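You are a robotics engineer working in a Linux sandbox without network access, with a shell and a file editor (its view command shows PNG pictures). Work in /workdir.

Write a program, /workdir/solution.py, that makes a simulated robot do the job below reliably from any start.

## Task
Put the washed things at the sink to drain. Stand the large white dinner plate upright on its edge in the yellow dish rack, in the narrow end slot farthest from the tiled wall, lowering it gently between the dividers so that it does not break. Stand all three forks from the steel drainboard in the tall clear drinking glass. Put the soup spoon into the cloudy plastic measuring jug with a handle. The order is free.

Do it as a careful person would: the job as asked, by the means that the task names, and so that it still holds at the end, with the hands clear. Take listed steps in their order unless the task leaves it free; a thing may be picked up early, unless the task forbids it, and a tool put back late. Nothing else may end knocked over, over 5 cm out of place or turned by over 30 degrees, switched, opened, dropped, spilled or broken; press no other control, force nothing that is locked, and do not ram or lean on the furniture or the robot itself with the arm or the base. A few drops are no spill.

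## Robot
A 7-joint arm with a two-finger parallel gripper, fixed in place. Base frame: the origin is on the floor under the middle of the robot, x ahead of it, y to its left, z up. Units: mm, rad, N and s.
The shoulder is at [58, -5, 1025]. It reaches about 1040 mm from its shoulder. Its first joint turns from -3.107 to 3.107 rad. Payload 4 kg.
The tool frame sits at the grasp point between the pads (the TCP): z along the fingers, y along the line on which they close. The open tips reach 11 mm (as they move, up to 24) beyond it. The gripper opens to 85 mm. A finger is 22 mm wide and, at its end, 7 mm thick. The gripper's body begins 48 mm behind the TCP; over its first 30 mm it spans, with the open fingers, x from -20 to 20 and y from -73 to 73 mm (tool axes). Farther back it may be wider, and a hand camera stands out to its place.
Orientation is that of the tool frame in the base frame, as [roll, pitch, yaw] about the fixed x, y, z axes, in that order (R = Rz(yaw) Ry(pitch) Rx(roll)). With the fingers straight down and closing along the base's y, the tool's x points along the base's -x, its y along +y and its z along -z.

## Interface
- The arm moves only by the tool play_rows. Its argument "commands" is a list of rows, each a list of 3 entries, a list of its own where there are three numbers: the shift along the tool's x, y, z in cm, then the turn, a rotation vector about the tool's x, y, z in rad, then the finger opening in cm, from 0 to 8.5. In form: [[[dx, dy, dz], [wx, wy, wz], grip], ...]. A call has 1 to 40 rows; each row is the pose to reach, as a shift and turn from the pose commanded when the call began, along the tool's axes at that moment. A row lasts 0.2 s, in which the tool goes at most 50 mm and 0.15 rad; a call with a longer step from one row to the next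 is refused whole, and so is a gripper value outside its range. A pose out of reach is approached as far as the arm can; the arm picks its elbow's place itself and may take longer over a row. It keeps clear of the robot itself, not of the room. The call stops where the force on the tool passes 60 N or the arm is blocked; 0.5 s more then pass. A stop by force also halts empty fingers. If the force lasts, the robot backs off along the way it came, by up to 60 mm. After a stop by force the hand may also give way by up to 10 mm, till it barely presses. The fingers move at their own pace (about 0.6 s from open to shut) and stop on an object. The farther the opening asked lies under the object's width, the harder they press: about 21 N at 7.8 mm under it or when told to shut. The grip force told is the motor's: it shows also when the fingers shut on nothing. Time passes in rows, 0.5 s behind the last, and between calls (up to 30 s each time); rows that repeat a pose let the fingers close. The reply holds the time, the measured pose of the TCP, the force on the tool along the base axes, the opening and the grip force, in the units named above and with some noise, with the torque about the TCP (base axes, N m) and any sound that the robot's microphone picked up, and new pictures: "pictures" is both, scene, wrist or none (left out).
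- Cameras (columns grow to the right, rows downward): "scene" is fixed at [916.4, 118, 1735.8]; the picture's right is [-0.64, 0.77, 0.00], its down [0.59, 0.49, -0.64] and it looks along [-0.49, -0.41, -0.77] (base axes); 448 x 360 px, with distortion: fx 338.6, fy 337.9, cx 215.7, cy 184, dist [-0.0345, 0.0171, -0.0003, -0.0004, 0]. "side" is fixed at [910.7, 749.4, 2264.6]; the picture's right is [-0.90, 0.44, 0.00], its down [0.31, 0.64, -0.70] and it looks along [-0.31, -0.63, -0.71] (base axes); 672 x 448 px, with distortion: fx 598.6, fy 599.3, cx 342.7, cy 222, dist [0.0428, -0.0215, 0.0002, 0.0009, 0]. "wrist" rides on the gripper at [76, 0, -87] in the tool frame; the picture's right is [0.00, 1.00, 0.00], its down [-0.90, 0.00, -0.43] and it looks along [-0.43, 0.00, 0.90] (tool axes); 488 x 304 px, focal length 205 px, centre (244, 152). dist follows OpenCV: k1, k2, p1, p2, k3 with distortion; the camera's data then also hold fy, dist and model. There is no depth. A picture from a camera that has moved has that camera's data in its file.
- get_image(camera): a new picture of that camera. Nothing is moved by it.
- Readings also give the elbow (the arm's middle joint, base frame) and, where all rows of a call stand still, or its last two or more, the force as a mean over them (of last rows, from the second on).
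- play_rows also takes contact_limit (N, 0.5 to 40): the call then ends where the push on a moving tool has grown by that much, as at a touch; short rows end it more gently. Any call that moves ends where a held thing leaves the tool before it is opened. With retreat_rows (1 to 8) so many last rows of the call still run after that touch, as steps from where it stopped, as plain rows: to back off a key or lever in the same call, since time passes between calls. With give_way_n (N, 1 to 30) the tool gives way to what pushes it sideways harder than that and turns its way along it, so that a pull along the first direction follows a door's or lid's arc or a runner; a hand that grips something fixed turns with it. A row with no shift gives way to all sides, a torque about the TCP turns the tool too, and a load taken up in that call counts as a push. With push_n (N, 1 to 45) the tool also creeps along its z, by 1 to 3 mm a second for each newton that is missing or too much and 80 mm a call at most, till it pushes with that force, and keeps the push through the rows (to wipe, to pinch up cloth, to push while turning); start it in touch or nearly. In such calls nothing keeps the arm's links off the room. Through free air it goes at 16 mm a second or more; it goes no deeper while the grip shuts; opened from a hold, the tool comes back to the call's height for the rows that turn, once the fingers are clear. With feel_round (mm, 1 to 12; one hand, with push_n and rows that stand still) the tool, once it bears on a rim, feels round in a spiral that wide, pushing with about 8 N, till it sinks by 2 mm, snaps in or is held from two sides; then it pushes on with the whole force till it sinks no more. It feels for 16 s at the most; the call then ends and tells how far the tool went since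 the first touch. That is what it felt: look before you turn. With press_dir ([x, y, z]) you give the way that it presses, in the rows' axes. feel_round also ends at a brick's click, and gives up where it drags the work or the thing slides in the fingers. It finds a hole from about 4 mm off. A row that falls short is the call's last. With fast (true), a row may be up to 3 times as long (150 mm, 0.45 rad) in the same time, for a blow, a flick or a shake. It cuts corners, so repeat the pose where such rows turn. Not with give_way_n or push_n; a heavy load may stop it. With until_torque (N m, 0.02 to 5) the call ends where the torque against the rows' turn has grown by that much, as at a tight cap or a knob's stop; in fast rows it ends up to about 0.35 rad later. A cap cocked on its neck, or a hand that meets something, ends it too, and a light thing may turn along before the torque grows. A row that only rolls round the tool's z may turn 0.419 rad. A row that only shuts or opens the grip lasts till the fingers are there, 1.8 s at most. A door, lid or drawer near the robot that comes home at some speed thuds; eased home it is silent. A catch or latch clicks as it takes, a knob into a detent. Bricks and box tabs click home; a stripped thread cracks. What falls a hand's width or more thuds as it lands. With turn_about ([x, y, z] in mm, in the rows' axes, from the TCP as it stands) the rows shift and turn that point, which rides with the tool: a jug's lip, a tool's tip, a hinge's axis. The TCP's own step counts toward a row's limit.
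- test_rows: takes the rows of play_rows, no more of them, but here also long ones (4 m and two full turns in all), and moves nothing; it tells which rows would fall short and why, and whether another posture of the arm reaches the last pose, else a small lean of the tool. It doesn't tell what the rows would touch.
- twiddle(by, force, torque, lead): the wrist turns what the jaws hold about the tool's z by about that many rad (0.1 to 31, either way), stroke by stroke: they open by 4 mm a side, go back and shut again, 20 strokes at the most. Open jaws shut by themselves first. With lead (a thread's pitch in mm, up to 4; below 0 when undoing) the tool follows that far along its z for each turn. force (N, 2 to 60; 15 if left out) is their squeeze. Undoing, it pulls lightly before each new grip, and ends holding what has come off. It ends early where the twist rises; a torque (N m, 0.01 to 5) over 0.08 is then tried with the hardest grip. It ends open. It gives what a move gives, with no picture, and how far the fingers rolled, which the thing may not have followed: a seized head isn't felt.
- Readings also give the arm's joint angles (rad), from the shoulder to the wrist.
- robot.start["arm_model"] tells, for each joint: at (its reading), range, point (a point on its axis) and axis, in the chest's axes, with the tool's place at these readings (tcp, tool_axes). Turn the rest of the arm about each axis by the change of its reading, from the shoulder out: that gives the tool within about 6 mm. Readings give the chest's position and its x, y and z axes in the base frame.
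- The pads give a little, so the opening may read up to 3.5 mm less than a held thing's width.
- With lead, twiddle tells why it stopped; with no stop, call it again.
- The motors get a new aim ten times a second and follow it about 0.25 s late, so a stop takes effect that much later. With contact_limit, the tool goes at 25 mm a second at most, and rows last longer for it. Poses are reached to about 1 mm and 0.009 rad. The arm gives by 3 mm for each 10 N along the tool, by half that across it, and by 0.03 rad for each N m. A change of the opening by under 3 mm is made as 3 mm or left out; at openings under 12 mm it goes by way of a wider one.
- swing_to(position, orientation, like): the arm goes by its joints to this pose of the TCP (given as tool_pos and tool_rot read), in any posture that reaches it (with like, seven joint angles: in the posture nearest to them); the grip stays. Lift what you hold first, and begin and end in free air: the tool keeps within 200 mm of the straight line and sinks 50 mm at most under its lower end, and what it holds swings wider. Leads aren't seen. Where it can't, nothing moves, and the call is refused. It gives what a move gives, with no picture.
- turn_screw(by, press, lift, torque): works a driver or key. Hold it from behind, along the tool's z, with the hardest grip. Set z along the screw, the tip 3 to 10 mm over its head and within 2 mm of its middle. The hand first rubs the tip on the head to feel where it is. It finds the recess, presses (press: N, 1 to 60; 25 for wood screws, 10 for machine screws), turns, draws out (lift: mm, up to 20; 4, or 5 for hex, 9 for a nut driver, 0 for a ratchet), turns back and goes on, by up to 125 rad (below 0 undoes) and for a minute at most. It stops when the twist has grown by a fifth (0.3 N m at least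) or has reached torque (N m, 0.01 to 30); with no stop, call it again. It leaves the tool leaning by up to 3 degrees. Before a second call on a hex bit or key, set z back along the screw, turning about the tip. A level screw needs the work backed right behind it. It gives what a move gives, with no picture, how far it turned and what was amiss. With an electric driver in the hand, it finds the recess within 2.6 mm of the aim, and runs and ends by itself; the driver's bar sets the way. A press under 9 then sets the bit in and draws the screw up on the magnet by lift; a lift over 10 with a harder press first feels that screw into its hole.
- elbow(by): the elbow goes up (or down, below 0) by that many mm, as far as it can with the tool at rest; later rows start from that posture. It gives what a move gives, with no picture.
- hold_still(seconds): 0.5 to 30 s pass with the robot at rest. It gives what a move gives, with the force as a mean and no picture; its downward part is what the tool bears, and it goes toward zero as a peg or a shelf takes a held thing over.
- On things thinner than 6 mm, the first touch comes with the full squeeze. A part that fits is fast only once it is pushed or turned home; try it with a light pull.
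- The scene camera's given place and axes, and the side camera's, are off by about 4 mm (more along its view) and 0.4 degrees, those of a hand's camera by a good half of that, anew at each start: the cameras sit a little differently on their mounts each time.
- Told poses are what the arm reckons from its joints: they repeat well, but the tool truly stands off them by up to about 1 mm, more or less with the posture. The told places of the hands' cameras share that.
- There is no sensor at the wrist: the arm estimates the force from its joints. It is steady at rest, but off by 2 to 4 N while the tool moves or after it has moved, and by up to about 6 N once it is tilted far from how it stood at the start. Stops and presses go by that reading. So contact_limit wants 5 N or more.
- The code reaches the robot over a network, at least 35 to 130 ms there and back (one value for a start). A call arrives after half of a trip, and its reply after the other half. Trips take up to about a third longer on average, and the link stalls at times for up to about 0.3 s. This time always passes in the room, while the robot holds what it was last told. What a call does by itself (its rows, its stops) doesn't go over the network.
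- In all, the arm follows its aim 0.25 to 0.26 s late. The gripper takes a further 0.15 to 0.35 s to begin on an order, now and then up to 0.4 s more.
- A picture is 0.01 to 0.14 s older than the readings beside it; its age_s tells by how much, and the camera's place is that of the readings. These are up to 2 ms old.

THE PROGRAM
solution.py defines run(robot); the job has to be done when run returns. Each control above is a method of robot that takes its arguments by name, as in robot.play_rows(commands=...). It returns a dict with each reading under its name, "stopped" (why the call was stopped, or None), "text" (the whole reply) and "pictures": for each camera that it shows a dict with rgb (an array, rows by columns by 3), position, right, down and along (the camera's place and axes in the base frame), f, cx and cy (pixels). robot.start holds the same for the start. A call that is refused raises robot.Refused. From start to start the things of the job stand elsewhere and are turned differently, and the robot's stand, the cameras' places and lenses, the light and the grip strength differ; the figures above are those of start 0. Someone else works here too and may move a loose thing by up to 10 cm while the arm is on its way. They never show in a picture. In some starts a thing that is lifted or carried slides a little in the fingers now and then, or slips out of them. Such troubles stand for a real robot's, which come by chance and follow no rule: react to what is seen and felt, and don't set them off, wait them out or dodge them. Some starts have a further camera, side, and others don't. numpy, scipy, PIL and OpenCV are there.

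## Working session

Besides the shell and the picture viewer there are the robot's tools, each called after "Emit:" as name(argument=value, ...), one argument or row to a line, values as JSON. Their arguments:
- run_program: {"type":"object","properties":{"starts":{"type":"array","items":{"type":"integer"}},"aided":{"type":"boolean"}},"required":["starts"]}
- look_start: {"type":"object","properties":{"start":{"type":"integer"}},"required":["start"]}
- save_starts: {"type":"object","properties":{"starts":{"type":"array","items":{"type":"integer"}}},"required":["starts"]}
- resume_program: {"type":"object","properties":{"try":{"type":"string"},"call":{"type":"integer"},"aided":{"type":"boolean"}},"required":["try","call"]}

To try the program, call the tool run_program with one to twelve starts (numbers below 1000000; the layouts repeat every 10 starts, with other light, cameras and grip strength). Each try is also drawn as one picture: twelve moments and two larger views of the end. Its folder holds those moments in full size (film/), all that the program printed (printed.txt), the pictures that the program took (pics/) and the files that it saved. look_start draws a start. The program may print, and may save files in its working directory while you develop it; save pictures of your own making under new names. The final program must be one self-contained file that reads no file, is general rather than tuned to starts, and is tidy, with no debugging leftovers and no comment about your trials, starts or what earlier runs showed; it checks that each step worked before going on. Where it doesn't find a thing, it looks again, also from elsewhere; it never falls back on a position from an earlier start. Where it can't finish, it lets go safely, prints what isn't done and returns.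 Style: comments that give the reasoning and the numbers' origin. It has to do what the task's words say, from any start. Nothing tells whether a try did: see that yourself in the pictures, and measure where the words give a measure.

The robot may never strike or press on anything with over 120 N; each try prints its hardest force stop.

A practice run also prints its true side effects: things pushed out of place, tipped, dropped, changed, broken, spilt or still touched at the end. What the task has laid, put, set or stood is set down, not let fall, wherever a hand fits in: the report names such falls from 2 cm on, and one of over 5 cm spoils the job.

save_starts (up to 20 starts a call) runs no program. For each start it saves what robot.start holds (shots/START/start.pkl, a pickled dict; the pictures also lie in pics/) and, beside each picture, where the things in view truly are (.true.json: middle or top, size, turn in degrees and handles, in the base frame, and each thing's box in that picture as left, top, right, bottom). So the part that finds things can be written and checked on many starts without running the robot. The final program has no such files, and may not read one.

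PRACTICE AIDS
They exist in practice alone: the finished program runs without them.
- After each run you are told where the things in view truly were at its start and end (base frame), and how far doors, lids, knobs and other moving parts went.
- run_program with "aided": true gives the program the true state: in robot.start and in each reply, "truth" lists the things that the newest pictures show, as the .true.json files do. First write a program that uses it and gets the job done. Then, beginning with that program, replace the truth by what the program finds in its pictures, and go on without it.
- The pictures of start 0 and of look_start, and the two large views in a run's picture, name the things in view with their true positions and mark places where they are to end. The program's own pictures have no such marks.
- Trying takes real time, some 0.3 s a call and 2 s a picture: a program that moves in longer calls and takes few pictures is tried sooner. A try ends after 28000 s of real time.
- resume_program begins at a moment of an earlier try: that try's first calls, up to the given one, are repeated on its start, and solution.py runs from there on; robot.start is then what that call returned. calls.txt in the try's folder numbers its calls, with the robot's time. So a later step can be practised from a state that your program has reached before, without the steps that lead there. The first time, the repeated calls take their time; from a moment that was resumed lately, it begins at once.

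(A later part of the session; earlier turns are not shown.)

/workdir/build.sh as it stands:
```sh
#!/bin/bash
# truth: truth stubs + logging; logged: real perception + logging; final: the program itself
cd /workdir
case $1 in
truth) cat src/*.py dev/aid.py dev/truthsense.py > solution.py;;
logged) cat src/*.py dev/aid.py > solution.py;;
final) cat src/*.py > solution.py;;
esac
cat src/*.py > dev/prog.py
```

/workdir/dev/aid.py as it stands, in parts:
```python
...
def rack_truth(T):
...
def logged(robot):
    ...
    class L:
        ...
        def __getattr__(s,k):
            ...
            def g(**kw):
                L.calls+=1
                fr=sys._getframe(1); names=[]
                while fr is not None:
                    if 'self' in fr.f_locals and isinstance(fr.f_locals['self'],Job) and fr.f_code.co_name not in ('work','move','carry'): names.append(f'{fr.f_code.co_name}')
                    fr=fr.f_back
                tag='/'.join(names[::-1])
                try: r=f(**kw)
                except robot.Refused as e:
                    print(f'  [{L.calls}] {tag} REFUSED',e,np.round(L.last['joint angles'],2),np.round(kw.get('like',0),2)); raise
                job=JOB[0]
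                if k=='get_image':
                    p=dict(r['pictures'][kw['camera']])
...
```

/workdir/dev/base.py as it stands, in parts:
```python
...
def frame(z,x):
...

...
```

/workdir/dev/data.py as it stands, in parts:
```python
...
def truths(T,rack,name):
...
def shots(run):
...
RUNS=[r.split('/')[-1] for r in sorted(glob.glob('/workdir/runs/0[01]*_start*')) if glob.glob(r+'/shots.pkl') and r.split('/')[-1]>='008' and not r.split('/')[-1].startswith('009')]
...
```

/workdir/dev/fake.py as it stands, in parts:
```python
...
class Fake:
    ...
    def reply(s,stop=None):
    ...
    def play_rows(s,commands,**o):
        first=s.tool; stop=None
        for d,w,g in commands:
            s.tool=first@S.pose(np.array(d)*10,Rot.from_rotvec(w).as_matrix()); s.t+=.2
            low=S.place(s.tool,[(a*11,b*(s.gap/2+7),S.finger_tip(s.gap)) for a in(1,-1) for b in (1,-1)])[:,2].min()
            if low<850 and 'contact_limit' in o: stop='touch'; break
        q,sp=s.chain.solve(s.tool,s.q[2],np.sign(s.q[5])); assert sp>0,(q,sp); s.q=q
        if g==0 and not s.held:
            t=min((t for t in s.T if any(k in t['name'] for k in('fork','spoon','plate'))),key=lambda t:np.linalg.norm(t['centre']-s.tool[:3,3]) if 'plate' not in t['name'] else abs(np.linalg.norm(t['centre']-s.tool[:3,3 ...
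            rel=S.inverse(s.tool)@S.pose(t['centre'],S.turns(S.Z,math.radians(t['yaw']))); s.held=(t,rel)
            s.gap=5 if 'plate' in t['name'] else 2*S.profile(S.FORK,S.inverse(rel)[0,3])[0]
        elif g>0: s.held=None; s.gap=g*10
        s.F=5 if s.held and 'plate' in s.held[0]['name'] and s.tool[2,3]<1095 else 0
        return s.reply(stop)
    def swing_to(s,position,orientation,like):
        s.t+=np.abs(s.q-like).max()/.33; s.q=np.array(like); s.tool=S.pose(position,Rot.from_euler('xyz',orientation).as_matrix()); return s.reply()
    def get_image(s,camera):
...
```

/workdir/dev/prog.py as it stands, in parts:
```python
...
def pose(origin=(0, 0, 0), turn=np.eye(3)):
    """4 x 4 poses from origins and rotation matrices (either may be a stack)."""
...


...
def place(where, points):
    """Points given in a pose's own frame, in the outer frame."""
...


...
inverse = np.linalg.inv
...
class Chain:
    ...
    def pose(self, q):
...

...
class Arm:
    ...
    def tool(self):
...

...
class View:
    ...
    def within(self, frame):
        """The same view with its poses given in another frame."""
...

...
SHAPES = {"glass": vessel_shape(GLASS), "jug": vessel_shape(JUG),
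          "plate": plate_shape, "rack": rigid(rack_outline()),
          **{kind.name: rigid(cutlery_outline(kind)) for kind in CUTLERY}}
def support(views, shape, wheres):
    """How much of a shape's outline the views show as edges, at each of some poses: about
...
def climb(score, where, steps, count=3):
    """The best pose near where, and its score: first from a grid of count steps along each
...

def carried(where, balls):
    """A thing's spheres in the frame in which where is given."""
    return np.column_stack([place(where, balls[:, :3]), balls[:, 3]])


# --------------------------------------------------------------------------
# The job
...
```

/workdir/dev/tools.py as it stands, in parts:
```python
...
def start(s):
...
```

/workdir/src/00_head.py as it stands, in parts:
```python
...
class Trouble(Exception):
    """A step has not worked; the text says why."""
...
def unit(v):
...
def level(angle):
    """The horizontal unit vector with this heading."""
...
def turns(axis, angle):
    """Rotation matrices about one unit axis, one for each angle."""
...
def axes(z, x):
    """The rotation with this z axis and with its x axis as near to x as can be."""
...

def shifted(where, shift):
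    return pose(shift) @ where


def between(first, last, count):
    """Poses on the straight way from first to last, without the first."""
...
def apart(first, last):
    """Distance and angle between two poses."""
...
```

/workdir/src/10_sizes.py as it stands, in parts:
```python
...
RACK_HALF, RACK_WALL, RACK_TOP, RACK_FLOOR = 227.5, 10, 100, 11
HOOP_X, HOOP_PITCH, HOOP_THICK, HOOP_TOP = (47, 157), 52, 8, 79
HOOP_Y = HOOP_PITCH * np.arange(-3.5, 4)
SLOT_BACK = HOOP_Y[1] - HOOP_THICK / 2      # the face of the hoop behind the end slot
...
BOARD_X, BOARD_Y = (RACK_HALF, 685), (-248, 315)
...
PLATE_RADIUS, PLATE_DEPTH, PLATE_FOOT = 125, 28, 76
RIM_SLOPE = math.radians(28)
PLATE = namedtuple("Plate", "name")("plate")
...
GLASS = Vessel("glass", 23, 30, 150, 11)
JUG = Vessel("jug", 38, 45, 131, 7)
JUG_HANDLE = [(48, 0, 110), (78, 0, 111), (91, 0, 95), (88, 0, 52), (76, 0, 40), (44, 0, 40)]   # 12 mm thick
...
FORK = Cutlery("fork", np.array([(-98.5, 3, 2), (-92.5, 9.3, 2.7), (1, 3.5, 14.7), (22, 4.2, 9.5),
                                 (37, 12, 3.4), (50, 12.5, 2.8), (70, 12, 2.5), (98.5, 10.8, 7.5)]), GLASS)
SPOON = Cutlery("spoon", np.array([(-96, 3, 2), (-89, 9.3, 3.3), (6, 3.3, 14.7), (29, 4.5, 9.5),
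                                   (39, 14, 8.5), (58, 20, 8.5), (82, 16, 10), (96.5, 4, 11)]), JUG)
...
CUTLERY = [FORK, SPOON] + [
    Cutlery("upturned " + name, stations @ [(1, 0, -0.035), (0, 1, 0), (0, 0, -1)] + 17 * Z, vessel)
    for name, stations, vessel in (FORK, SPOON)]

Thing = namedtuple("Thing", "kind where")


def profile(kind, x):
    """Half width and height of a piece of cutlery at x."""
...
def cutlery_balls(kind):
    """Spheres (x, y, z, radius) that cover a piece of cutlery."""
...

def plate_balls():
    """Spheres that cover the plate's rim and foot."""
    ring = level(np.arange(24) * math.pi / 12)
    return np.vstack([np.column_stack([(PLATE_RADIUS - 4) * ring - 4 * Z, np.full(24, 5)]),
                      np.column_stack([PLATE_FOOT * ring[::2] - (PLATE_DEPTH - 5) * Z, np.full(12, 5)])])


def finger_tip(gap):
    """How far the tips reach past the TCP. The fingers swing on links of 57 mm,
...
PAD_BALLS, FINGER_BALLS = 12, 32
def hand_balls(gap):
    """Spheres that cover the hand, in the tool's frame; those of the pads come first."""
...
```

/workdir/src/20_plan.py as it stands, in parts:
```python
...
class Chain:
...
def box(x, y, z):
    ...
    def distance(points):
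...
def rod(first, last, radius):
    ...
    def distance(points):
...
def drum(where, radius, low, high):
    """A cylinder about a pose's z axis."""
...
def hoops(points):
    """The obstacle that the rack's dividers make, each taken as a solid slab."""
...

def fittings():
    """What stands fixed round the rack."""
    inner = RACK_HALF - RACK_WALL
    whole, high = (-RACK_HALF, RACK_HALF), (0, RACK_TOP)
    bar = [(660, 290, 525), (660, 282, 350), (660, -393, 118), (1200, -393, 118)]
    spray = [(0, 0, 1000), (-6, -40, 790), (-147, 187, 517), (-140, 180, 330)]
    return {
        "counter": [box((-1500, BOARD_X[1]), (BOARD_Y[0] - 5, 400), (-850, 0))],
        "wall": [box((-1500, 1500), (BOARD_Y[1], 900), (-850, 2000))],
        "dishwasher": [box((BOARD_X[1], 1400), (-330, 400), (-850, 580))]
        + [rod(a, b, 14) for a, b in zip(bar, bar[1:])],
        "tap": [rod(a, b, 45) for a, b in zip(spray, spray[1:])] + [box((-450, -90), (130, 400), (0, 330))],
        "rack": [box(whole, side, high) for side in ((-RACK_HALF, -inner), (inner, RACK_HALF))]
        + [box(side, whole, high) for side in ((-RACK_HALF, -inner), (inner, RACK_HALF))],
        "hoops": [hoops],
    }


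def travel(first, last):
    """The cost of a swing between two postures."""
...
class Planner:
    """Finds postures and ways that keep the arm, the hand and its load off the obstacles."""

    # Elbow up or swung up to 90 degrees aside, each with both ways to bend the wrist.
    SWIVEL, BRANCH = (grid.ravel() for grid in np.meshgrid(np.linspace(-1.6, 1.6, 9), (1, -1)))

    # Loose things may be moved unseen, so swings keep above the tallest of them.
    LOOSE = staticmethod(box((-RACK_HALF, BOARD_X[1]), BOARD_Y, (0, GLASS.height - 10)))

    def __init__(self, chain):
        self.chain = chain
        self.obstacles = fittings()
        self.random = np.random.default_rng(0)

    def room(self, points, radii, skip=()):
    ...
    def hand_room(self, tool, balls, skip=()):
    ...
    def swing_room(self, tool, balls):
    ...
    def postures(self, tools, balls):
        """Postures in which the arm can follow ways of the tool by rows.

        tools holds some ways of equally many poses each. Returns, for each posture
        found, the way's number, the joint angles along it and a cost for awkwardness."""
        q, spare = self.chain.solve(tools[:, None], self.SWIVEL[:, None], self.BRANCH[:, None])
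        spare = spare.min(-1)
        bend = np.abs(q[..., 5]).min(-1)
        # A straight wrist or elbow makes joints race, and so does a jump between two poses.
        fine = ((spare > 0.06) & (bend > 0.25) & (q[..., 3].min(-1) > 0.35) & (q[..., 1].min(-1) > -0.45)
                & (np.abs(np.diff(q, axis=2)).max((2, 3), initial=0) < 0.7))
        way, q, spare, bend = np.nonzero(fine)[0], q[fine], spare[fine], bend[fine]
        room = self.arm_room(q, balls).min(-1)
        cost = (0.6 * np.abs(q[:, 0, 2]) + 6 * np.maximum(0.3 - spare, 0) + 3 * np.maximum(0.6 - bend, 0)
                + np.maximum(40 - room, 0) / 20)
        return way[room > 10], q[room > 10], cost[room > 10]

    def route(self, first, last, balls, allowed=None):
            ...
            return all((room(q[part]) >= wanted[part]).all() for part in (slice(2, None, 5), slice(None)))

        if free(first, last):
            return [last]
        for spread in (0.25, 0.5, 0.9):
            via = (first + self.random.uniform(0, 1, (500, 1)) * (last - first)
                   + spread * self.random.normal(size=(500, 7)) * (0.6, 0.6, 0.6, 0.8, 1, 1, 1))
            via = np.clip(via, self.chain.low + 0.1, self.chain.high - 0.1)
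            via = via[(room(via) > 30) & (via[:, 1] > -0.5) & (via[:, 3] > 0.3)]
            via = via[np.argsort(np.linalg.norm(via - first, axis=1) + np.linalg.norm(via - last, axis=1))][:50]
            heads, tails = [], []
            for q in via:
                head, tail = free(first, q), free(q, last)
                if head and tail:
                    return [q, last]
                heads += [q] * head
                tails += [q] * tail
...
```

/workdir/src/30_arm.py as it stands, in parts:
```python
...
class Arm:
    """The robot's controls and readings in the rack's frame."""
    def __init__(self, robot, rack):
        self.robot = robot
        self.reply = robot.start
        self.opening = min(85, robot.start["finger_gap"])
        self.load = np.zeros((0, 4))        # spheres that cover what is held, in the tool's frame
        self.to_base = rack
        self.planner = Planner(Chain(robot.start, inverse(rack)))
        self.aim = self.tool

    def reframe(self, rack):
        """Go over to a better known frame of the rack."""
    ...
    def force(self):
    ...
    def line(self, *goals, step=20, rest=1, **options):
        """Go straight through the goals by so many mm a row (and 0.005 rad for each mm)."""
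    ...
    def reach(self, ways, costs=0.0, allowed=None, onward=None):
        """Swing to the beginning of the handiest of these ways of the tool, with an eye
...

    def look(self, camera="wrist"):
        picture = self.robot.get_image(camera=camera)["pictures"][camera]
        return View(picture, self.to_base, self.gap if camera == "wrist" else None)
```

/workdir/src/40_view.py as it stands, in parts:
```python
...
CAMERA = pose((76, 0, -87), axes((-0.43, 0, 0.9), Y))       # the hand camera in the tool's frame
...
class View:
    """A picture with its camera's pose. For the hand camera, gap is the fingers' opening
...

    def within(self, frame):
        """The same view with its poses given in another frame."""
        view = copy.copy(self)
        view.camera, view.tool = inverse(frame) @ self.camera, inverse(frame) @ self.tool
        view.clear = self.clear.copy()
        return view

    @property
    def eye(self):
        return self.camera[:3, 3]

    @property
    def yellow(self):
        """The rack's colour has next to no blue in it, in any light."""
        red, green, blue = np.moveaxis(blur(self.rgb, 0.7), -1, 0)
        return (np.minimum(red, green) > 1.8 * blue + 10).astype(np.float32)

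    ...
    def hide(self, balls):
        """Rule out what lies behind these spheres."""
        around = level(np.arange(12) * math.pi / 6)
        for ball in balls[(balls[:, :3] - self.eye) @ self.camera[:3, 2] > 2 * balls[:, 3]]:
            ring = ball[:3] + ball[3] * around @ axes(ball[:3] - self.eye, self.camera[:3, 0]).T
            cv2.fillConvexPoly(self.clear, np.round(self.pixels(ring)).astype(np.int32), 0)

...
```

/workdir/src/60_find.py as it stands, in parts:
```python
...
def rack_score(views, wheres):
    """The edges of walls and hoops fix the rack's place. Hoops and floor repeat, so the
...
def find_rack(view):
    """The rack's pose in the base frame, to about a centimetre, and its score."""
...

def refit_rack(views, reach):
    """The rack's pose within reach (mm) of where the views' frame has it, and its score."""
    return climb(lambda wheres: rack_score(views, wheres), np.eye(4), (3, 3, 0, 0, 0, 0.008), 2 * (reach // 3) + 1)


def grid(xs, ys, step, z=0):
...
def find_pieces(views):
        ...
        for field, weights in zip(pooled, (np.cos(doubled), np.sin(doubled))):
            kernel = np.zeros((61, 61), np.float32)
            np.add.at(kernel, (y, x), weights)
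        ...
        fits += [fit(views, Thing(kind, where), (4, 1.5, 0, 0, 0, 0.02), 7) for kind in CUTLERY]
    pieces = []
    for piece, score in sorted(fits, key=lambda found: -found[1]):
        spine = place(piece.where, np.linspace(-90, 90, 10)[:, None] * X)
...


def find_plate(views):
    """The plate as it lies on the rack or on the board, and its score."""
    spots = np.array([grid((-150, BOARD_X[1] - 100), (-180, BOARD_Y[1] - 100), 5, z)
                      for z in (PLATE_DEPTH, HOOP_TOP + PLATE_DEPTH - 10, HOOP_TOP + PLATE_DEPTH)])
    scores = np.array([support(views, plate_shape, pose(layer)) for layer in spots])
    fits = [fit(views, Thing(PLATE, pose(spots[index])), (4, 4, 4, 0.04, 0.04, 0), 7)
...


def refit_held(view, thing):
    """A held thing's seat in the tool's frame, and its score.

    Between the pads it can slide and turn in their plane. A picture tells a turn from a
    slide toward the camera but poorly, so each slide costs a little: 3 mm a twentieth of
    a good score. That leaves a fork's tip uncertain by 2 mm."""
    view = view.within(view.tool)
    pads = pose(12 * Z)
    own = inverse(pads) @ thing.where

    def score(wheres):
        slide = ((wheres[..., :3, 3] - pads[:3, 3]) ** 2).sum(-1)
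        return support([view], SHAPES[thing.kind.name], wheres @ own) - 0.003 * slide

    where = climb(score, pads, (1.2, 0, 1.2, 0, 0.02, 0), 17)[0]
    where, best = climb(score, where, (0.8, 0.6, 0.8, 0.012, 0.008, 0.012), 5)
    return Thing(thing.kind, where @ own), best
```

```bash
cd /workdir && python - <<'EOF'
p='src/60_find.py'; s=open(p).read()
a=s.index('def refit_held')
s=s[:a]+'''def refit_held(view, thing):
    """A held thing's seat in the tool's frame, and its score.

    Between the pads it can slide and turn in their plane. A picture tells a turn from a
    slide toward the camera but poorly, so each slide costs a little: 3 mm a twentieth of
    a good score. That leaves a fork's tip uncertain by 2 mm. The plate is seen nearly
    edge on, which shows only how it is tilted; that is also what matters in the slot."""
    view = view.within(view.tool)
    if thing.kind is PLATE:
        pads, searches = pose(12 * Z, thing.where[:3, :3]), [((0, 0, 0.8, 0.012, 0.012, 0), 13)]
    else:
        pads, searches = pose(12 * Z), [((1.2, 0, 1.2, 0, 0.02, 0), 17), ((0.8, 0.6, 0.8, 0.012, 0.008, 0.012), 5)]
    own = inverse(pads) @ thing.where

    def score(wheres):
        slide = ((wheres[..., :3, 3] - 12 * Z) ** 2).sum(-1)
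        return support([view], SHAPES[thing.kind.name], wheres @ own) - 0.003 * slide

    for steps, count in searches:
        pads, best = climb(score, pads, steps, count)
    return Thing(thing.kind, pads @ own), best
'''
open(p,'w').write(s)
EOF
./build.sh truth
cat > t.py <<'EOF'
import sys,time; sys.path.insert(0,'dev')
from data import *
for r in RUNS:
    L=shots(r)
    for p in [p for p in L if p['held'] and p['held'][0]=='plate'][0:3]:
        v=view(p); c,yaw,tt=truths(p['truth'],p['to_base'],'plate')[0]
        g,s=refit_held(v,Thing(PLATE,p['held'][1])); a=v.tool@g.where; b=v.tool@p['held'][1]
        print(r[-2:],p['call'],round(s,2),'err',(place(a,[-14*Z])[0]-c).round(1),'nominal',(place(b,[-14*Z])[0]-c).round(1),'tilt',round(math.degrees(math.acos(a[2,2])),1),round(math.degrees(math.acos(b[2,2])),1),'true',tt['tilt'],'nx',round(math.degrees(a[0,2]),1))
EOF
python t.py
```

```text
20 355 0.49 err [ 1.4  1.  -1.8] nominal [1.7 1.3 2.5] tilt 7.8 5.5 true 7 nx 4.1
20 358 0.54 err [ 3.  -1.5  1.4] nominal [ 3.1 -5.6  1.4] tilt 91.0 89.8 true 90 nx 2.8
20 360 0.54 err [ 2.7 -0.9  1.8] nominal [ 2.7 -4.9  1.8] tilt 90.9 89.8 true 90 nx 2.8
22 274 0.56 err [1.6 1.6 0.8] nominal [1.9 1.9 4.6] tilt 6.9 5.7 true 7 nx 4.9
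22 277 0.56 err [ 2.3 -0.  -0.5] nominal [ 2.4 -3.1 -0.5] tilt 90.3 89.7 true 90 nx 0.1
22 279 0.56 err [ 2.5  0.2 -0.4] nominal [ 2.5 -2.8 -0.4] tilt 90.7 90.1 true 91 nx 0.1
24 180 0.53 err [ 0.9  0.4 -0.9] nominal [1.2 0.7 2.9] tilt 7.1 5.8 true 7 nx 4.5
24 183 0.54 err [ 1.5 -0.9 -1.2] nominal [ 1.5 -3.8 -1.2] tilt 90.5 89.8 true 90 nx 0.5
24 185 0.55 err [ 2.1 -0.5 -1.3] nominal [ 2.1 -3.3 -1.3] tilt 90.5 89.8 true 90 nx 0.6
26 172 0.54 err [-2.9  3.5  1.2] nominal [-2.7  3.7  4.7] tilt 6.3 5.2 true 6 nx 5.6
26 175 0.52 err [ 4.1 -0.1 -0.3] nominal [ 4.1 -2.4 -0.3] tilt 90.2 89.8 true 89 nx -2.7
26 177 0.5 err [ 4.3 -0.7 -0. ] nominal [ 4.4 -2.8 -0. ] tilt 90.1 89.8 true 89 nx -2.8
27 345 0.53 err [-2.9  2.7  0.2] nominal [-2.7  2.9  3.1] tilt 6.0 5.0 true 5 nx 5.4
27 348 0.52 err [ 4.2 -1.9 -0.7] nominal [ 4.1 -3.3 -0.7] tilt 89.9 89.9 true 89 nx -3.3
27 350 0.53 err [ 3.7 -1.6 -0.1] nominal [ 3.7 -2.8 -0. ] tilt 89.7 89.9 true 89 nx -3.3
28 230 0.53 err [-2.5  2.7  1.3] nominal [-2.4  2.8  3.3] tilt 5.4 5.0 true 5 nx 4.9
28 233 0.55 err [ 3.  -1.6 -1.1] nominal [ 3.  -2.1 -1.1] tilt 89.4 89.8 true 89 nx -2.9
28 235 0.54 err [ 3.3 -1.4 -1. ] nominal [ 3.3 -1.8 -1. ] tilt 89.3 89.8 true 89 nx -3.0
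29 306 0.56 err [-1.9  3.3  0.3] nominal [-1.7  3.5  3.7] tilt 5.6 4.7 true 5 nx 5.3
29 309 0.54 err [ 4.  -0.5 -0.4] nominal [ 4.  -2.6 -0.4] tilt 90.2 90.2 true 90 nx -3.4
29 311 0.55 err [ 3.9  0.1 -0.8] nominal [ 3.9 -1.7 -0.8] tilt 90.0 90.1 true 89 nx -3.4
30 352 0.5 err [-5.6  0.5  2.3] nominal [-5.3  0.8  6.5] tilt 6.4 5.1 true 6 nx 5.8
30 355 0.53 err [ 3.  -2.7  5.5] nominal [ 3.  -5.8  5.5] tilt 90.4 89.9 true 89 nx -3.6
30 357 0.52 err [ 3.3 -3.   5. ] nominal [ 3.2 -6.   5. ] tilt 90.1 89.9 true 89 nx -3.5
32 362 0.49 err [-3.5  3.1  1.5] nominal [-3.3  3.3  4.2] tilt 5.4 5.0 true 5 nx 4.4
32 365 0.47 err [ 4.8 -2.4  0.1] nominal [ 4.8 -2.3  0.1] tilt 89.0 89.7 true 89 nx -2.4
32 367 0.49 err [ 4.4 -1.8 -0.2] nominal [ 4.4 -1.9 -0.2] tilt 88.9 89.7 true 89 nx -2.2
35 295 0.54 err [-2.7  3.2  1.4] nominal [-2.6  3.4  4.4] tilt 5.7 5.1 true 5 nx 5.0
35 298 0.52 err [ 4.2 -1.9  0.5] nominal [ 4.2 -2.6  0.5] tilt 89.2 89.8 true 89 nx -2.3
35 300 0.52 err [ 4.2 -1.5 -0.2] nominal [ 4.2 -2.  -0.2] tilt 89.0 89.7 true 89 nx -2.5
```

```bash
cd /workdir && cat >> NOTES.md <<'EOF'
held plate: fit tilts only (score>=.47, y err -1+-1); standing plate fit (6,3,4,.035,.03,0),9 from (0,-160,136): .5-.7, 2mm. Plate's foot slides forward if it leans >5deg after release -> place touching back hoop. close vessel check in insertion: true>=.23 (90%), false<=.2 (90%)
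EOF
cp -r src /tmp/src_old
python - <<'EOF'
p='src/10_sizes.py'; s=open(p).read()
s=s.replace('''Thing = namedtuple("Thing", "kind where")
''','''WANTED = {GLASS: 3, JUG: 1}     # how many pieces belong in each vessel

Thing = namedtuple("Thing", "kind where")
''')
s=s.replace('''def plate_balls():''','''def vessel_balls(vessel):
    """Spheres that cover a vessel's body."""
    return np.array([(0, 0, z, vessel.mouth + 4) for z in np.linspace(15, vessel.height - 15, 5)])


def plate_balls():''')
open(p,'w').write(s)

p='src/00_head.py'; s=open(p).read()
s=s.replace('''def shifted(where, shift):''','''def carried(where, balls):
    """A thing's spheres (x, y, z, radius) in the frame in which where is given."""
    return np.column_stack([place(where, balls[:, :3]), balls[:, 3]])


def shifted(where, shift):''')
open(p,'w').write(s)

p='src/20_plan.py'; s=open(p).read()
s=s.replace('''def fittings():
    """What stands fixed round the rack."""
''','''def moved(distance, where):
    """An obstacle that is given in the frame of a pose."""
    return lambda points: distance((points - where[:3, 3]) @ where[:3, :3])


def fittings(rack=np.eye(4)):
    """The rack at this pose, and what stands fixed round it."""
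''')
s=s.replace('''    bar = [(660''','''    sides = (-RACK_HALF, -inner), (inner, RACK_HALF)
    walls = [box(whole, side, high) for side in sides] + [box(side, whole, high) for side in sides]
    bar = [(660''')
s=s.replace('''        "rack": [box(whole, side, high) for side in ((-RACK_HALF, -inner), (inner, RACK_HALF))]
        + [box(side, whole, high) for side in ((-RACK_HALF, -inner), (inner, RACK_HALF))],
        "hoops": [hoops],
''','''        "rack": [moved(part, rack) for part in walls + [hoops]],
''')
s=s.replace("(q[..., 1].min(-1) > -0.45)","(q[..., 1].min(-1) > self.LEAN_BACK)").replace("(via[:, 1] > -0.5)","(via[:, 1] > self.LEAN_BACK)")
s=s.replace('''    # Loose things may be moved unseen''','''    LEAN_BACK = -0.22       # swings are refused where the second joint leans back by 0.3 rad

    # Loose things may be moved unseen''')
open(p,'w').write(s)

p='src/30_arm.py'; s=open(p).read()
s=s.replace('''        self.reply = robot.start
        self.opening = min(85, robot.start["finger_gap"])
''','''        self.reply = robot.hold_still(seconds=0.5)
        self.opening = min(85, self.gap)
        self.mount = np.zeros(3)            # how far the hand camera sits off its told place
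''')
a=s.index('    def look(self')
s=s[:a]+'''    def view(self, picture, gap):
        return View(picture, gap, self.mount).within(self.to_base)

    def look(self):
        return self.view(self.robot.get_image(camera="wrist")["pictures"]["wrist"], self.gap)
'''
open(p,'w').write(s)

p='src/40_view.py'; s=open(p).read()
s=s.replace('''    @property
    def eye(self):''','''    def without(self, balls):
        """The same view with all ruled out that these spheres cover."""
        view = self.within(np.eye(4))
        view.hide(balls)
        return view

    @property
    def eye(self):''').replace('''        """Rule out what lies behind these spheres."""
''','')
open(p,'w').write(s)

p='src/60_find.py'; s=open(p).read()
s=s.replace('''def refit_rack(views, reach):
    """The rack's pose within reach (mm) of where the views' frame has it, and its score."""
    return climb(lambda wheres: rack_score(views, wheres), np.eye(4), (3, 3, 0, 0, 0, 0.008), 2 * (reach // 3) + 1)
''','''def first_rack(robot):
    """The rack's rough pose in the base frame. It scores 0.3 and more, a wrong fit under 0.2."""
    pictures = robot.start["pictures"]
    for _ in range(4):
        for camera in sorted(pictures):     # the fixed cameras, which show it whole, come first
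            rack, score = find_rack(View(pictures[camera]))
            if score > 0.24:
                return rack
        # The hand starts in free air, fingers down. Higher up it sees more and hides less.
        robot.play_rows(commands=[[[0, 0, -k], [0, 0, 0.12 * k], 8.5] for k in range(1, 5)], contact_limit=10)
        pictures = {camera: robot.get_image(camera=camera)["pictures"][camera] for camera in pictures}
    raise Trouble("the dish rack is not to be seen")


def refit_rack(views, rack):
    """The rack's pose near a known one, and its score. It may have been moved by 10 cm."""
    def score(wheres):
        return rack_score(views, wheres)

    near = climb(score, rack, (3, 3, 0, 0, 0, 0.008), 17)
    if near[1] > 0.3:
        return near
    far = climb(score, climb(score, rack, (4, 4, 0, 0, 0, 0), 55)[0], (3, 3, 0, 0, 0, 0.012), 15)
    return max(near, far, key=lambda found: found[1])
''')
a=s.index('    pieces = []\n'); b=s.index('def find_plate')
s=s[:a]+'''    # A real piece scores 0.54 and more, anything else under 0.44. A fork passes as well for a
    # spoon, whose outline is plainer, while a spoon beats a fork's outline by 0.3.
    pieces = []
    for piece, score in sorted(fits, key=lambda found: 0.13 * (found[0].kind.vessel is JUG) - found[1]):
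        spine = place(piece.where, np.linspace(-90, 90, 10)[:, None] * X)
        if score > 0.48 and all((rod(*place(other.where, [-95 * X, 95 * X]), 12)(spine) < 0).mean() < 0.35
                                for other in pieces):
            pieces.append(piece)
    return pieces


'''+s[b:]
s=s.replace('''    spots = np.array([grid((-150, BOARD_X[1] - 100), (-180, BOARD_Y[1] - 100), 5, z)
                      for z in (PLATE_DEPTH, HOOP_TOP + PLATE_DEPTH - 10, HOOP_TOP + PLATE_DEPTH)])
''','''    spots = np.array([grid((-150, 350), (-180, 180), 5, z)
                      for z in (PLATE_DEPTH, HOOP_TOP + PLATE_DEPTH, RACK_TOP + PLATE_DEPTH)])
''')
open(p,'w').write(s)
EOF
cat > src/70_ways.py <<'EOF'


# --------------------------------------------------------------------------
# Grips and ways
# --------------------------------------------------------------------------

HOVER = 200         # the TCP's height between swings and descents: the pads clear the glass
PLATE_OPENING = 22  # 8 mm to spare on either side of the rim

Grip = namedtuple("Grip", "tool opening cost")      # tool: in the frame of a lying piece


def grip_on(kind, x, lean, side=1, cost=0.0):
    """A grip across a lying piece at x, with the pads' lowest corners on the board.

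    The fingers point toward the head by lean (degrees) and are open by 7 mm a side.
    The camera is over the head for side 1 and over the handle for side -1."""
    lean, opening = math.radians(lean), 2 * profile(kind, x)[0] + 14
    turn = axes(X * math.sin(lean) - Z * math.cos(lean), side * X)
    tips = np.array([x + 8 * math.sin(lean), 0, 11 * abs(math.sin(lean))])
    return Grip(pose(tips - finger_tip(opening) * turn[:, 2], turn), opening, cost)


def stowing_grips(kind):
    """Grips 160 mm from the tip, which can then reach the floor of the glass. The hand
    leans far enough for its camera to show the head, and so how the piece sits."""
    return [grip_on(kind, -60, lean, cost=cost) for lean, cost in ((42, 0), (49, 0.3), (35, 0.4), (28, 1.2))]


def shifting_grips(kind):
    """Grips for laying a piece down elsewhere; best upright and near its middle."""
    return [grip_on(kind, x, lean, side, abs(x) / 60 + abs(lean) / 40)
            for x in (-80, -60, -30, -3) for lean in (0, 18, -18, 36, -36) for side in (1, -1)]


def rakes():
    """The shut fingers on the board, 8 mm behind a piece's neck. Drawn back from there
    they take it along, since the neck arches 12 mm high right over its centre of mass."""
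    found = []
    for behind, lean, spin in itertools.product((Y, -Y), np.radians((0, 15, 30, 42)), range(4)):
        turn = axes(behind * math.sin(lean) - Z * math.cos(lean), X) @ turns(Z, spin * math.pi / 2)
        half = 11 if spin % 2 else 7
        tips = 3 * X + (12 + half * math.cos(lean) + 12 * math.tan(lean)) * behind + half * math.sin(lean) * Z
        found.append(Grip(pose(tips - finger_tip(0) * turn[:, 2], turn), 0, 2 * lean + spin % 2 / 2))
    return found


def descents(tool):
    """Two ways down to a tool pose near the board: upright, and along the fingers.
    The last 25 mm are upright in both."""
    out = np.array([Z, -tool[:3, 2]])
    rise = out * ((HOVER - 25 - tool[2, 3]) / out[:, 2])[:, None]
    shifts = np.linspace(1, 0, 7)[:, None] * rise[:, None] + 25 * Z
    return pose(np.concatenate([shifts, 0 * shifts[:, :1]], 1)) @ tool


def insertion(kind, centre, heading, lift):
    """Poses of a piece from over its vessel's mouth down to lift above its floor.

    The tip keeps to the near side and the handle leans away from the hand, toward
    heading. So each piece comes to rest on the far rim, clear of the next one's way."""
    vessel, far = kind.vessel, level(heading)
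    tip = np.array([kind.stations[-1, 0], 0, kind.stations[-1, 2] - 1])
    near, tilt = (12, 8) if vessel is GLASS else (16, 16)
    poses = []
    for height, share in ((225, 0.3), (vessel.height + 12, 0.4), (vessel.height / 2, 0.8),
                          (vessel.floor + lift, 1)):
        angle = math.radians(share * tilt)
        turn = axes(Z * math.sin(angle) - far * math.cos(angle), -Z)
        poses.append(pose(centre - share * near * far + height * Z - turn @ tip, turn))
    return np.array(poses)


def over_board(points, margin=0):
    x, y = points[..., 0], points[..., 1]
    return (x > BOARD_X[0] + margin) & (y > BOARD_Y[0] + margin)


def sight(tools, spots, height, loaded):
    """How well the hand camera at each tool pose shows a thing of this height at each spot, 0 to 1."""
    cameras = tools @ CAMERA
    eyes, good = cameras[:, None, :3, 3], 1.0
    for z in (0, height):
        own = place(inverse(cameras), spots + z * Z)
        aside, down = np.moveaxis(own[..., :2] / np.maximum(own[..., 2:], 1e-3), -1, 0)
        # The picture spans 1.19 by 0.74 each way, less the thing's width. The fingers fill
        # its lower middle, and a held piece its middle column.
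        good = good * ((abs(aside) < 1.0) & (down > -0.58) & (down < np.interp(abs(aside), (0.6, 0.9), (-0.05, 0.3)))
                       & (abs(aside) >= 0.27 * loaded))
    off = eyes - (spots + height / 2 * Z)
    good = good * np.interp(np.linalg.norm(off, axis=-1), (320, 600), (1, 0))
    if height:
        # The glass shows best from 20 to 40 degrees off upright, with the bare board behind it.
        good = good * np.interp(np.hypot(off[..., 0], off[..., 1]) / off[..., 2], (0.1, 0.4, 0.85, 1.4), (0.3, 1, 1, 0.2))
        behind = spots + (spots - eyes) * height / (eyes[..., 2:] - height)
        good = good * np.where(over_board(behind, 30) & over_board(spots + off * RACK_TOP / eyes[..., 2:] * X), 1, 0.45)
    return good


def plate_grip(azimuth, pitch):
    """The tool on the plate's rim, in the plate's frame. It points inward and down by
    pitch, and the TCP lies 11 mm within the edge, half way through the 5 mm thick rim."""
    out = level(azimuth)
    return pose((PLATE_RADIUS - 11) * out - 8.4 * Z,
                axes(-out * math.cos(pitch) - Z * math.sin(pitch), np.cross(out, Z)))


def hanging(heading, pitch, x, y, load):
    """The tool over x, y with its load 25 mm above the rack. Its x axis stays level,
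    so that the plate's weight never twists it between the pads."""
    ahead = level(heading)
    turn = axes(ahead * math.cos(pitch) - Z * math.sin(pitch), np.cross(Z, ahead))
    return pose((x, y, RACK_TOP + 25 - (load[:, :3] @ turn[2] - load[:, 3]).min()), turn)
EOF
cat > src/80_job.py <<'EOF'


# --------------------------------------------------------------------------
# The job
# --------------------------------------------------------------------------

# A way to get at a piece; onward is the posture that is to follow it.
Pick = namedtuple("Pick", "piece grip way onward cost")


class Job:
    def __init__(self, robot):
        self.arm = Arm(robot, first_rack(robot))
        self.planner = self.arm.planner
        self.random = np.random.default_rng(1)
        self.rack, self.plate = np.eye(4), None     # their poses
        self.vessels = {}       # the pose of each
        self.pieces = []        # the cutlery that lies on the board; empty: it has to be surveyed
        self.stowed = {GLASS: 0, JUG: 0}
        self.leaning = {}       # the heading toward which the handles lean in each vessel
        self.held = None        # the thing in the fingers, placed in the tool's frame
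        self.board = 0.0        # the height at which the pads last felt the board
        self.back = []          # the poses through which the hand gets back into free air
        self.eyes = []          # the places from which it has looked
        self.failures = 0       # troubles since the last success

    # ---- knowing where things are

    def mark(self):
        """Enter the loose things among the planner's obstacles."""
        obstacles = self.planner.obstacles = fittings(self.rack)
        for vessel, where in self.vessels.items():
            obstacles[vessel.name] = [drum(where, vessel.mouth + 4, 0, vessel.height)]
            if vessel is JUG:
                handle = place(where, JUG_HANDLE)
                obstacles[vessel.name] += [rod(a, b, 12) for a, b in zip(handle, handle[1:])]
            if self.stowed[vessel]:
                obstacles["handles in " + vessel.name] = [
                    drum(where, vessel.mouth + 25, vessel.height, vessel.height + 55)]
        for piece in self.pieces:
            ends = place(piece.where, [(-88, 0, 2), (20, 0, 5), (48, 0, 0), (80, 0, 0)])
            obstacles[id(piece)] = [rod(*ends[:2], 10), rod(*ends[2:], piece.kind.stations[:, 1].max())]
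        if self.plate is not None:
            obstacles["plate"] = [drum(self.plate, PLATE_RADIUS, -PLATE_DEPTH, 0)]

    def peer(self, spots, height=0, wanted=(1,), onward=None):
        """Go where the camera best shows things of this height at the spots, each as much
        as it is wanted, and take a picture. A place just looked from is a poor choice."""
        count, spots = 700, np.reshape(spots, (-1, 3))
        aims = spots[self.random.choice(len(spots), count, p=wanted / np.sum(wanted))] + height / 2 * Z
        heading, spin, far, up, aside = self.random.uniform(
            (0, 0, 50, 290, -0.6), (2 * math.pi, 2 * math.pi, 260, 440, 0.6), (count, 5)).T
        eyes = aims * (1, 1, 0) + far[:, None] * level(heading) + up[:, None] * Z
        # The aim goes into the upper part of the picture, which the fingers leave free.
        gaze = pose(CAMERA[:3, 3], turns(X, aside) @ axes((-0.2, 0, 0.98), X))
        tools = pose(eyes, axes(aims - eyes, level(spin))) @ inverse(gaze)
        gain = sight(tools, spots, height, bool(self.held)) @ wanted
        costs = 8 * (1 - gain / gain.max())
        for eye in self.eyes[-4:]:
            costs += np.maximum(150 - np.linalg.norm(eyes - eye, axis=1), 0) / 40
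        if not self.carry(tools[gain > 0, None], costs[gain > 0], onward):
            raise Trouble("the arm finds no place to look from")
        view = self.arm.look()
        self.eyes.append(view.eye)
        return view

    def unveiled(self, views, jug=True):
        """The views without what the jug and the held thing cover."""
        balls = carried(self.vessels[JUG], vessel_balls(JUG)) if jug and JUG in self.vessels else np.zeros((0, 4))
        return [view.without(np.vstack([balls, carried(view.tool, self.arm.load)])) for view in views]

    def look_at_rack(self):
        """Find the rack and the plate that lies on it, to 2 mm.

        The first look also sets the hand camera's mount and the frame of reckoning."""
        arm, views = self.arm, []
        arm.grip(85)
        spots = place(self.rack, grid((-120, 230), (-200, 130), 40, RACK_TOP).reshape(-1, 3))
        for _ in range(3):
            views += [self.peer(spots, 0, np.ones(len(spots))) for _ in range(2)]
            if self.plate is None:
                arm.mount = arm.mount + find_mount(views)
                views = [arm.view(view.picture, view.gap) for view in views]
            (rack, rack_seen), (plate, plate_seen) = refit_rack(views, self.rack), find_plate(views)
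            if rack_seen > 0.25 and plate_seen > 0.5:
                if self.plate is None:
                    arm.reframe(arm.to_base @ rack)
                    self.plate = inverse(rack) @ plate.where
                else:
                    self.rack, self.plate = rack, plate.where
                return self.mark()
        raise Trouble("the plate is not to be seen lying on the rack")

    def locate(self, vessel, views=(), onward=None):
        """Make sure of a vessel's place: two estimates in turn have to agree, the later
        with a picture more. The glass scores 0.35 and more, chance under 0.3 in one picture
        and less in several."""
        views, guess = list(views), self.vessels.get(vessel)
        for _ in range(7):
            if views:
                found, score = (None, 0) if guess is None else refit_vessel(views, Thing(vessel, guess))
                if score > 0.22 + 0.12 / math.sqrt(len(views)):
                    self.vessels[vessel] = found.where
                    return self.mark()
                guess = find_vessel(views, vessel)[0].where
            views += self.unveiled([self.peer(guess[:3, 3], vessel.height, onward=onward)], vessel is GLASS)
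        raise Trouble(f"the {vessel.name} is not to be seen")

    def missing(self, vessel):
        """How many of a vessel's pieces are neither in it nor seen lying."""
        return WANTED[vessel] - self.stowed[vessel] - sum(piece.kind.vessel is vessel for piece in self.pieces)

    def survey(self):
        """Find all that is on the drainboard. Eight pictures show each part of it about three
        times; while a piece is missing, more are taken."""
        self.arm.grip(85)
        spots = grid((BOARD_X[0] + 40, BOARD_X[1] - 30), (BOARD_Y[0] + 20, BOARD_Y[1] - 40), 35).reshape(-1, 3)
        views, wanted = [], np.ones(len(spots))
        for count in (8, 4, 4):
            for height in (GLASS.height, 0) * (count // 2):
                views.append(self.peer(spots, height, wanted))
                wanted *= 1 - 0.35 * sum(sight(views[-1].tool[None], spots, z, False)[0] for z in (0, GLASS.height))
            self.locate(JUG, views)
            plain = self.unveiled(views)
            self.pieces = find_pieces(plain)
            # The strong edges of cutlery could pass for the glass's faint ones.
            for view, piece in itertools.product(plain, self.pieces):
                view.hide(carried(piece.where, cutlery_balls(piece.kind)))
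            self.locate(GLASS, plain)
            if all(self.missing(vessel) <= 0 for vessel in WANTED):
                break

    # ---- moving and holding

    def carry(self, ways, costs, onward=None):
        """Swing to the beginning of the handiest way, which is then self.way. Returns whether
        that worked. A held piece stays over the board if it can, in case it slips."""
        rules = [None]
        if self.held:
            rules.insert(0, lambda tools: over_board((tools @ self.held.where)[..., :3, 3], 20))
        self.back = []
        for rule in rules:
            number = self.arm.reach(ways, costs, rule, onward)
            self.check_grip()
            if number is not None:
                self.way = ways[number]
                return True
        return False

    def move(self, *goals, **options):
        """A straight move that has to arrive."""
        arrived = self.arm.line(*goals, **options)
        self.check_grip()
        if not arrived:
            raise Trouble(f"a move ended early ({self.arm.reply['stopped'] or 'out of reach'})")

    def hold(self, thing):
        self.held = thing
        self.arm.load = np.zeros((0, 4)) if thing is None else carried(
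            thing.where, plate_balls() if thing.kind is PLATE else cutlery_balls(thing.kind))

    def check_grip(self):
        """Nothing here is thinner than 2.4 mm, so shut fingers have lost their load."""
        if self.held and self.arm.gap < 1:
            name = self.held.kind.name
            self.hold(None)
            raise Trouble(f"the {name} has slipped out of the fingers")

    def check_seat(self):
        """See how the held thing sits in the fingers (it scores 0.4 and more). Returns how far it has slid."""
        self.check_grip()
        seen, score = refit_held(self.arm.look(), self.held)
        if score < 0.28:
            raise Trouble(f"the {self.held.kind.name} does not sit in the fingers as it should")
        before = self.arm.load
        self.hold(seen)
        return np.linalg.norm(self.arm.load - before, axis=1).max()

    def feel_board(self, tool):
        """Lower the pads until they touch the board, then ease off by a millimetre."""
        arm = self.arm
        self.move(shifted(tool, (self.board + 6) * Z), contact_limit=8)
        if arm.line(shifted(tool, (self.board - 6) * Z), step=1, contact_limit=5):
            raise Trouble("the fingers do not find the board")
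        height = arm.tool[2, 3] - tool[2, 3]
        if height > self.board + 4:
            raise Trouble("the fingers have landed on something")
        self.board = height
        self.move(shifted(tool, (height + 1) * Z))

    # ---- planning for cutlery

    def free_descents(self, piece, grip):
        """The ways down to a grip on a piece that are free for the hand, and for the piece
        on the way up if it is gripped."""
        planner, skip = self.planner, (id(piece),)
        ways, balls = descents(piece.where @ grip.tool), hand_balls(grip.opening)
        ways = ways[planner.hand_room(ways, balls[PAD_BALLS:], skip).min(1) > 4]
        free = planner.hand_room(ways, balls[:PAD_BALLS], skip + ("counter",)).min(1) > 2
        if grip.opening:
            load = carried(inverse(grip.tool), cutlery_balls(piece.kind))
            # The handles in the glass lean out on one side only, and they give way.
            room = planner.hand_room(ways, load, skip + ("counter", "handles in glass"))
            free &= room.min(1) > np.minimum(4, room[:, -1] - 1)
            balls = np.vstack([balls, load])
        return ways[free & (planner.swing_room(ways[:, 0], balls) > 16)]

    def picks(self, piece, grips, pull=None):
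        """The possible picks of a piece with these grips, the handiest first. With pull,
        their ways go on by that shift, and then up."""
        options = [(grip, way) for grip in grips for way in self.free_descents(piece, grip)]
        if pull is not None:
            shifts = pose([pull / 2, pull] + [pull + z * Z for z in (25, 100, HOVER - 20)])
            options = [(grip, np.concatenate([way, shifts @ way[-1]])) for grip, way in options
                       if self.planner.hand_room(shifts @ way[-1], hand_balls(0), (id(piece), "counter")).min() > 4]
        if not options:
            return []
        grips, ways = zip(*options)
        number, q, cost = self.planner.postures(np.array(ways), hand_balls(30))
        cost += 0.5 * travel(self.arm.joints, q[:, 0]) + [
            grips[k].cost + np.linalg.norm(ways[k][0, :2, 3] - ways[k][6, :2, 3]) / 300 for k in number]
        return [Pick(piece, grips[number[k]], ways[number[k]], q[k, 0], cost[k]) for k in np.argsort(cost)]

    def insertions(self, thing):
        """Ways of the tool that put a held piece into its vessel, and their costs.
        Each ends with the hand's way back."""
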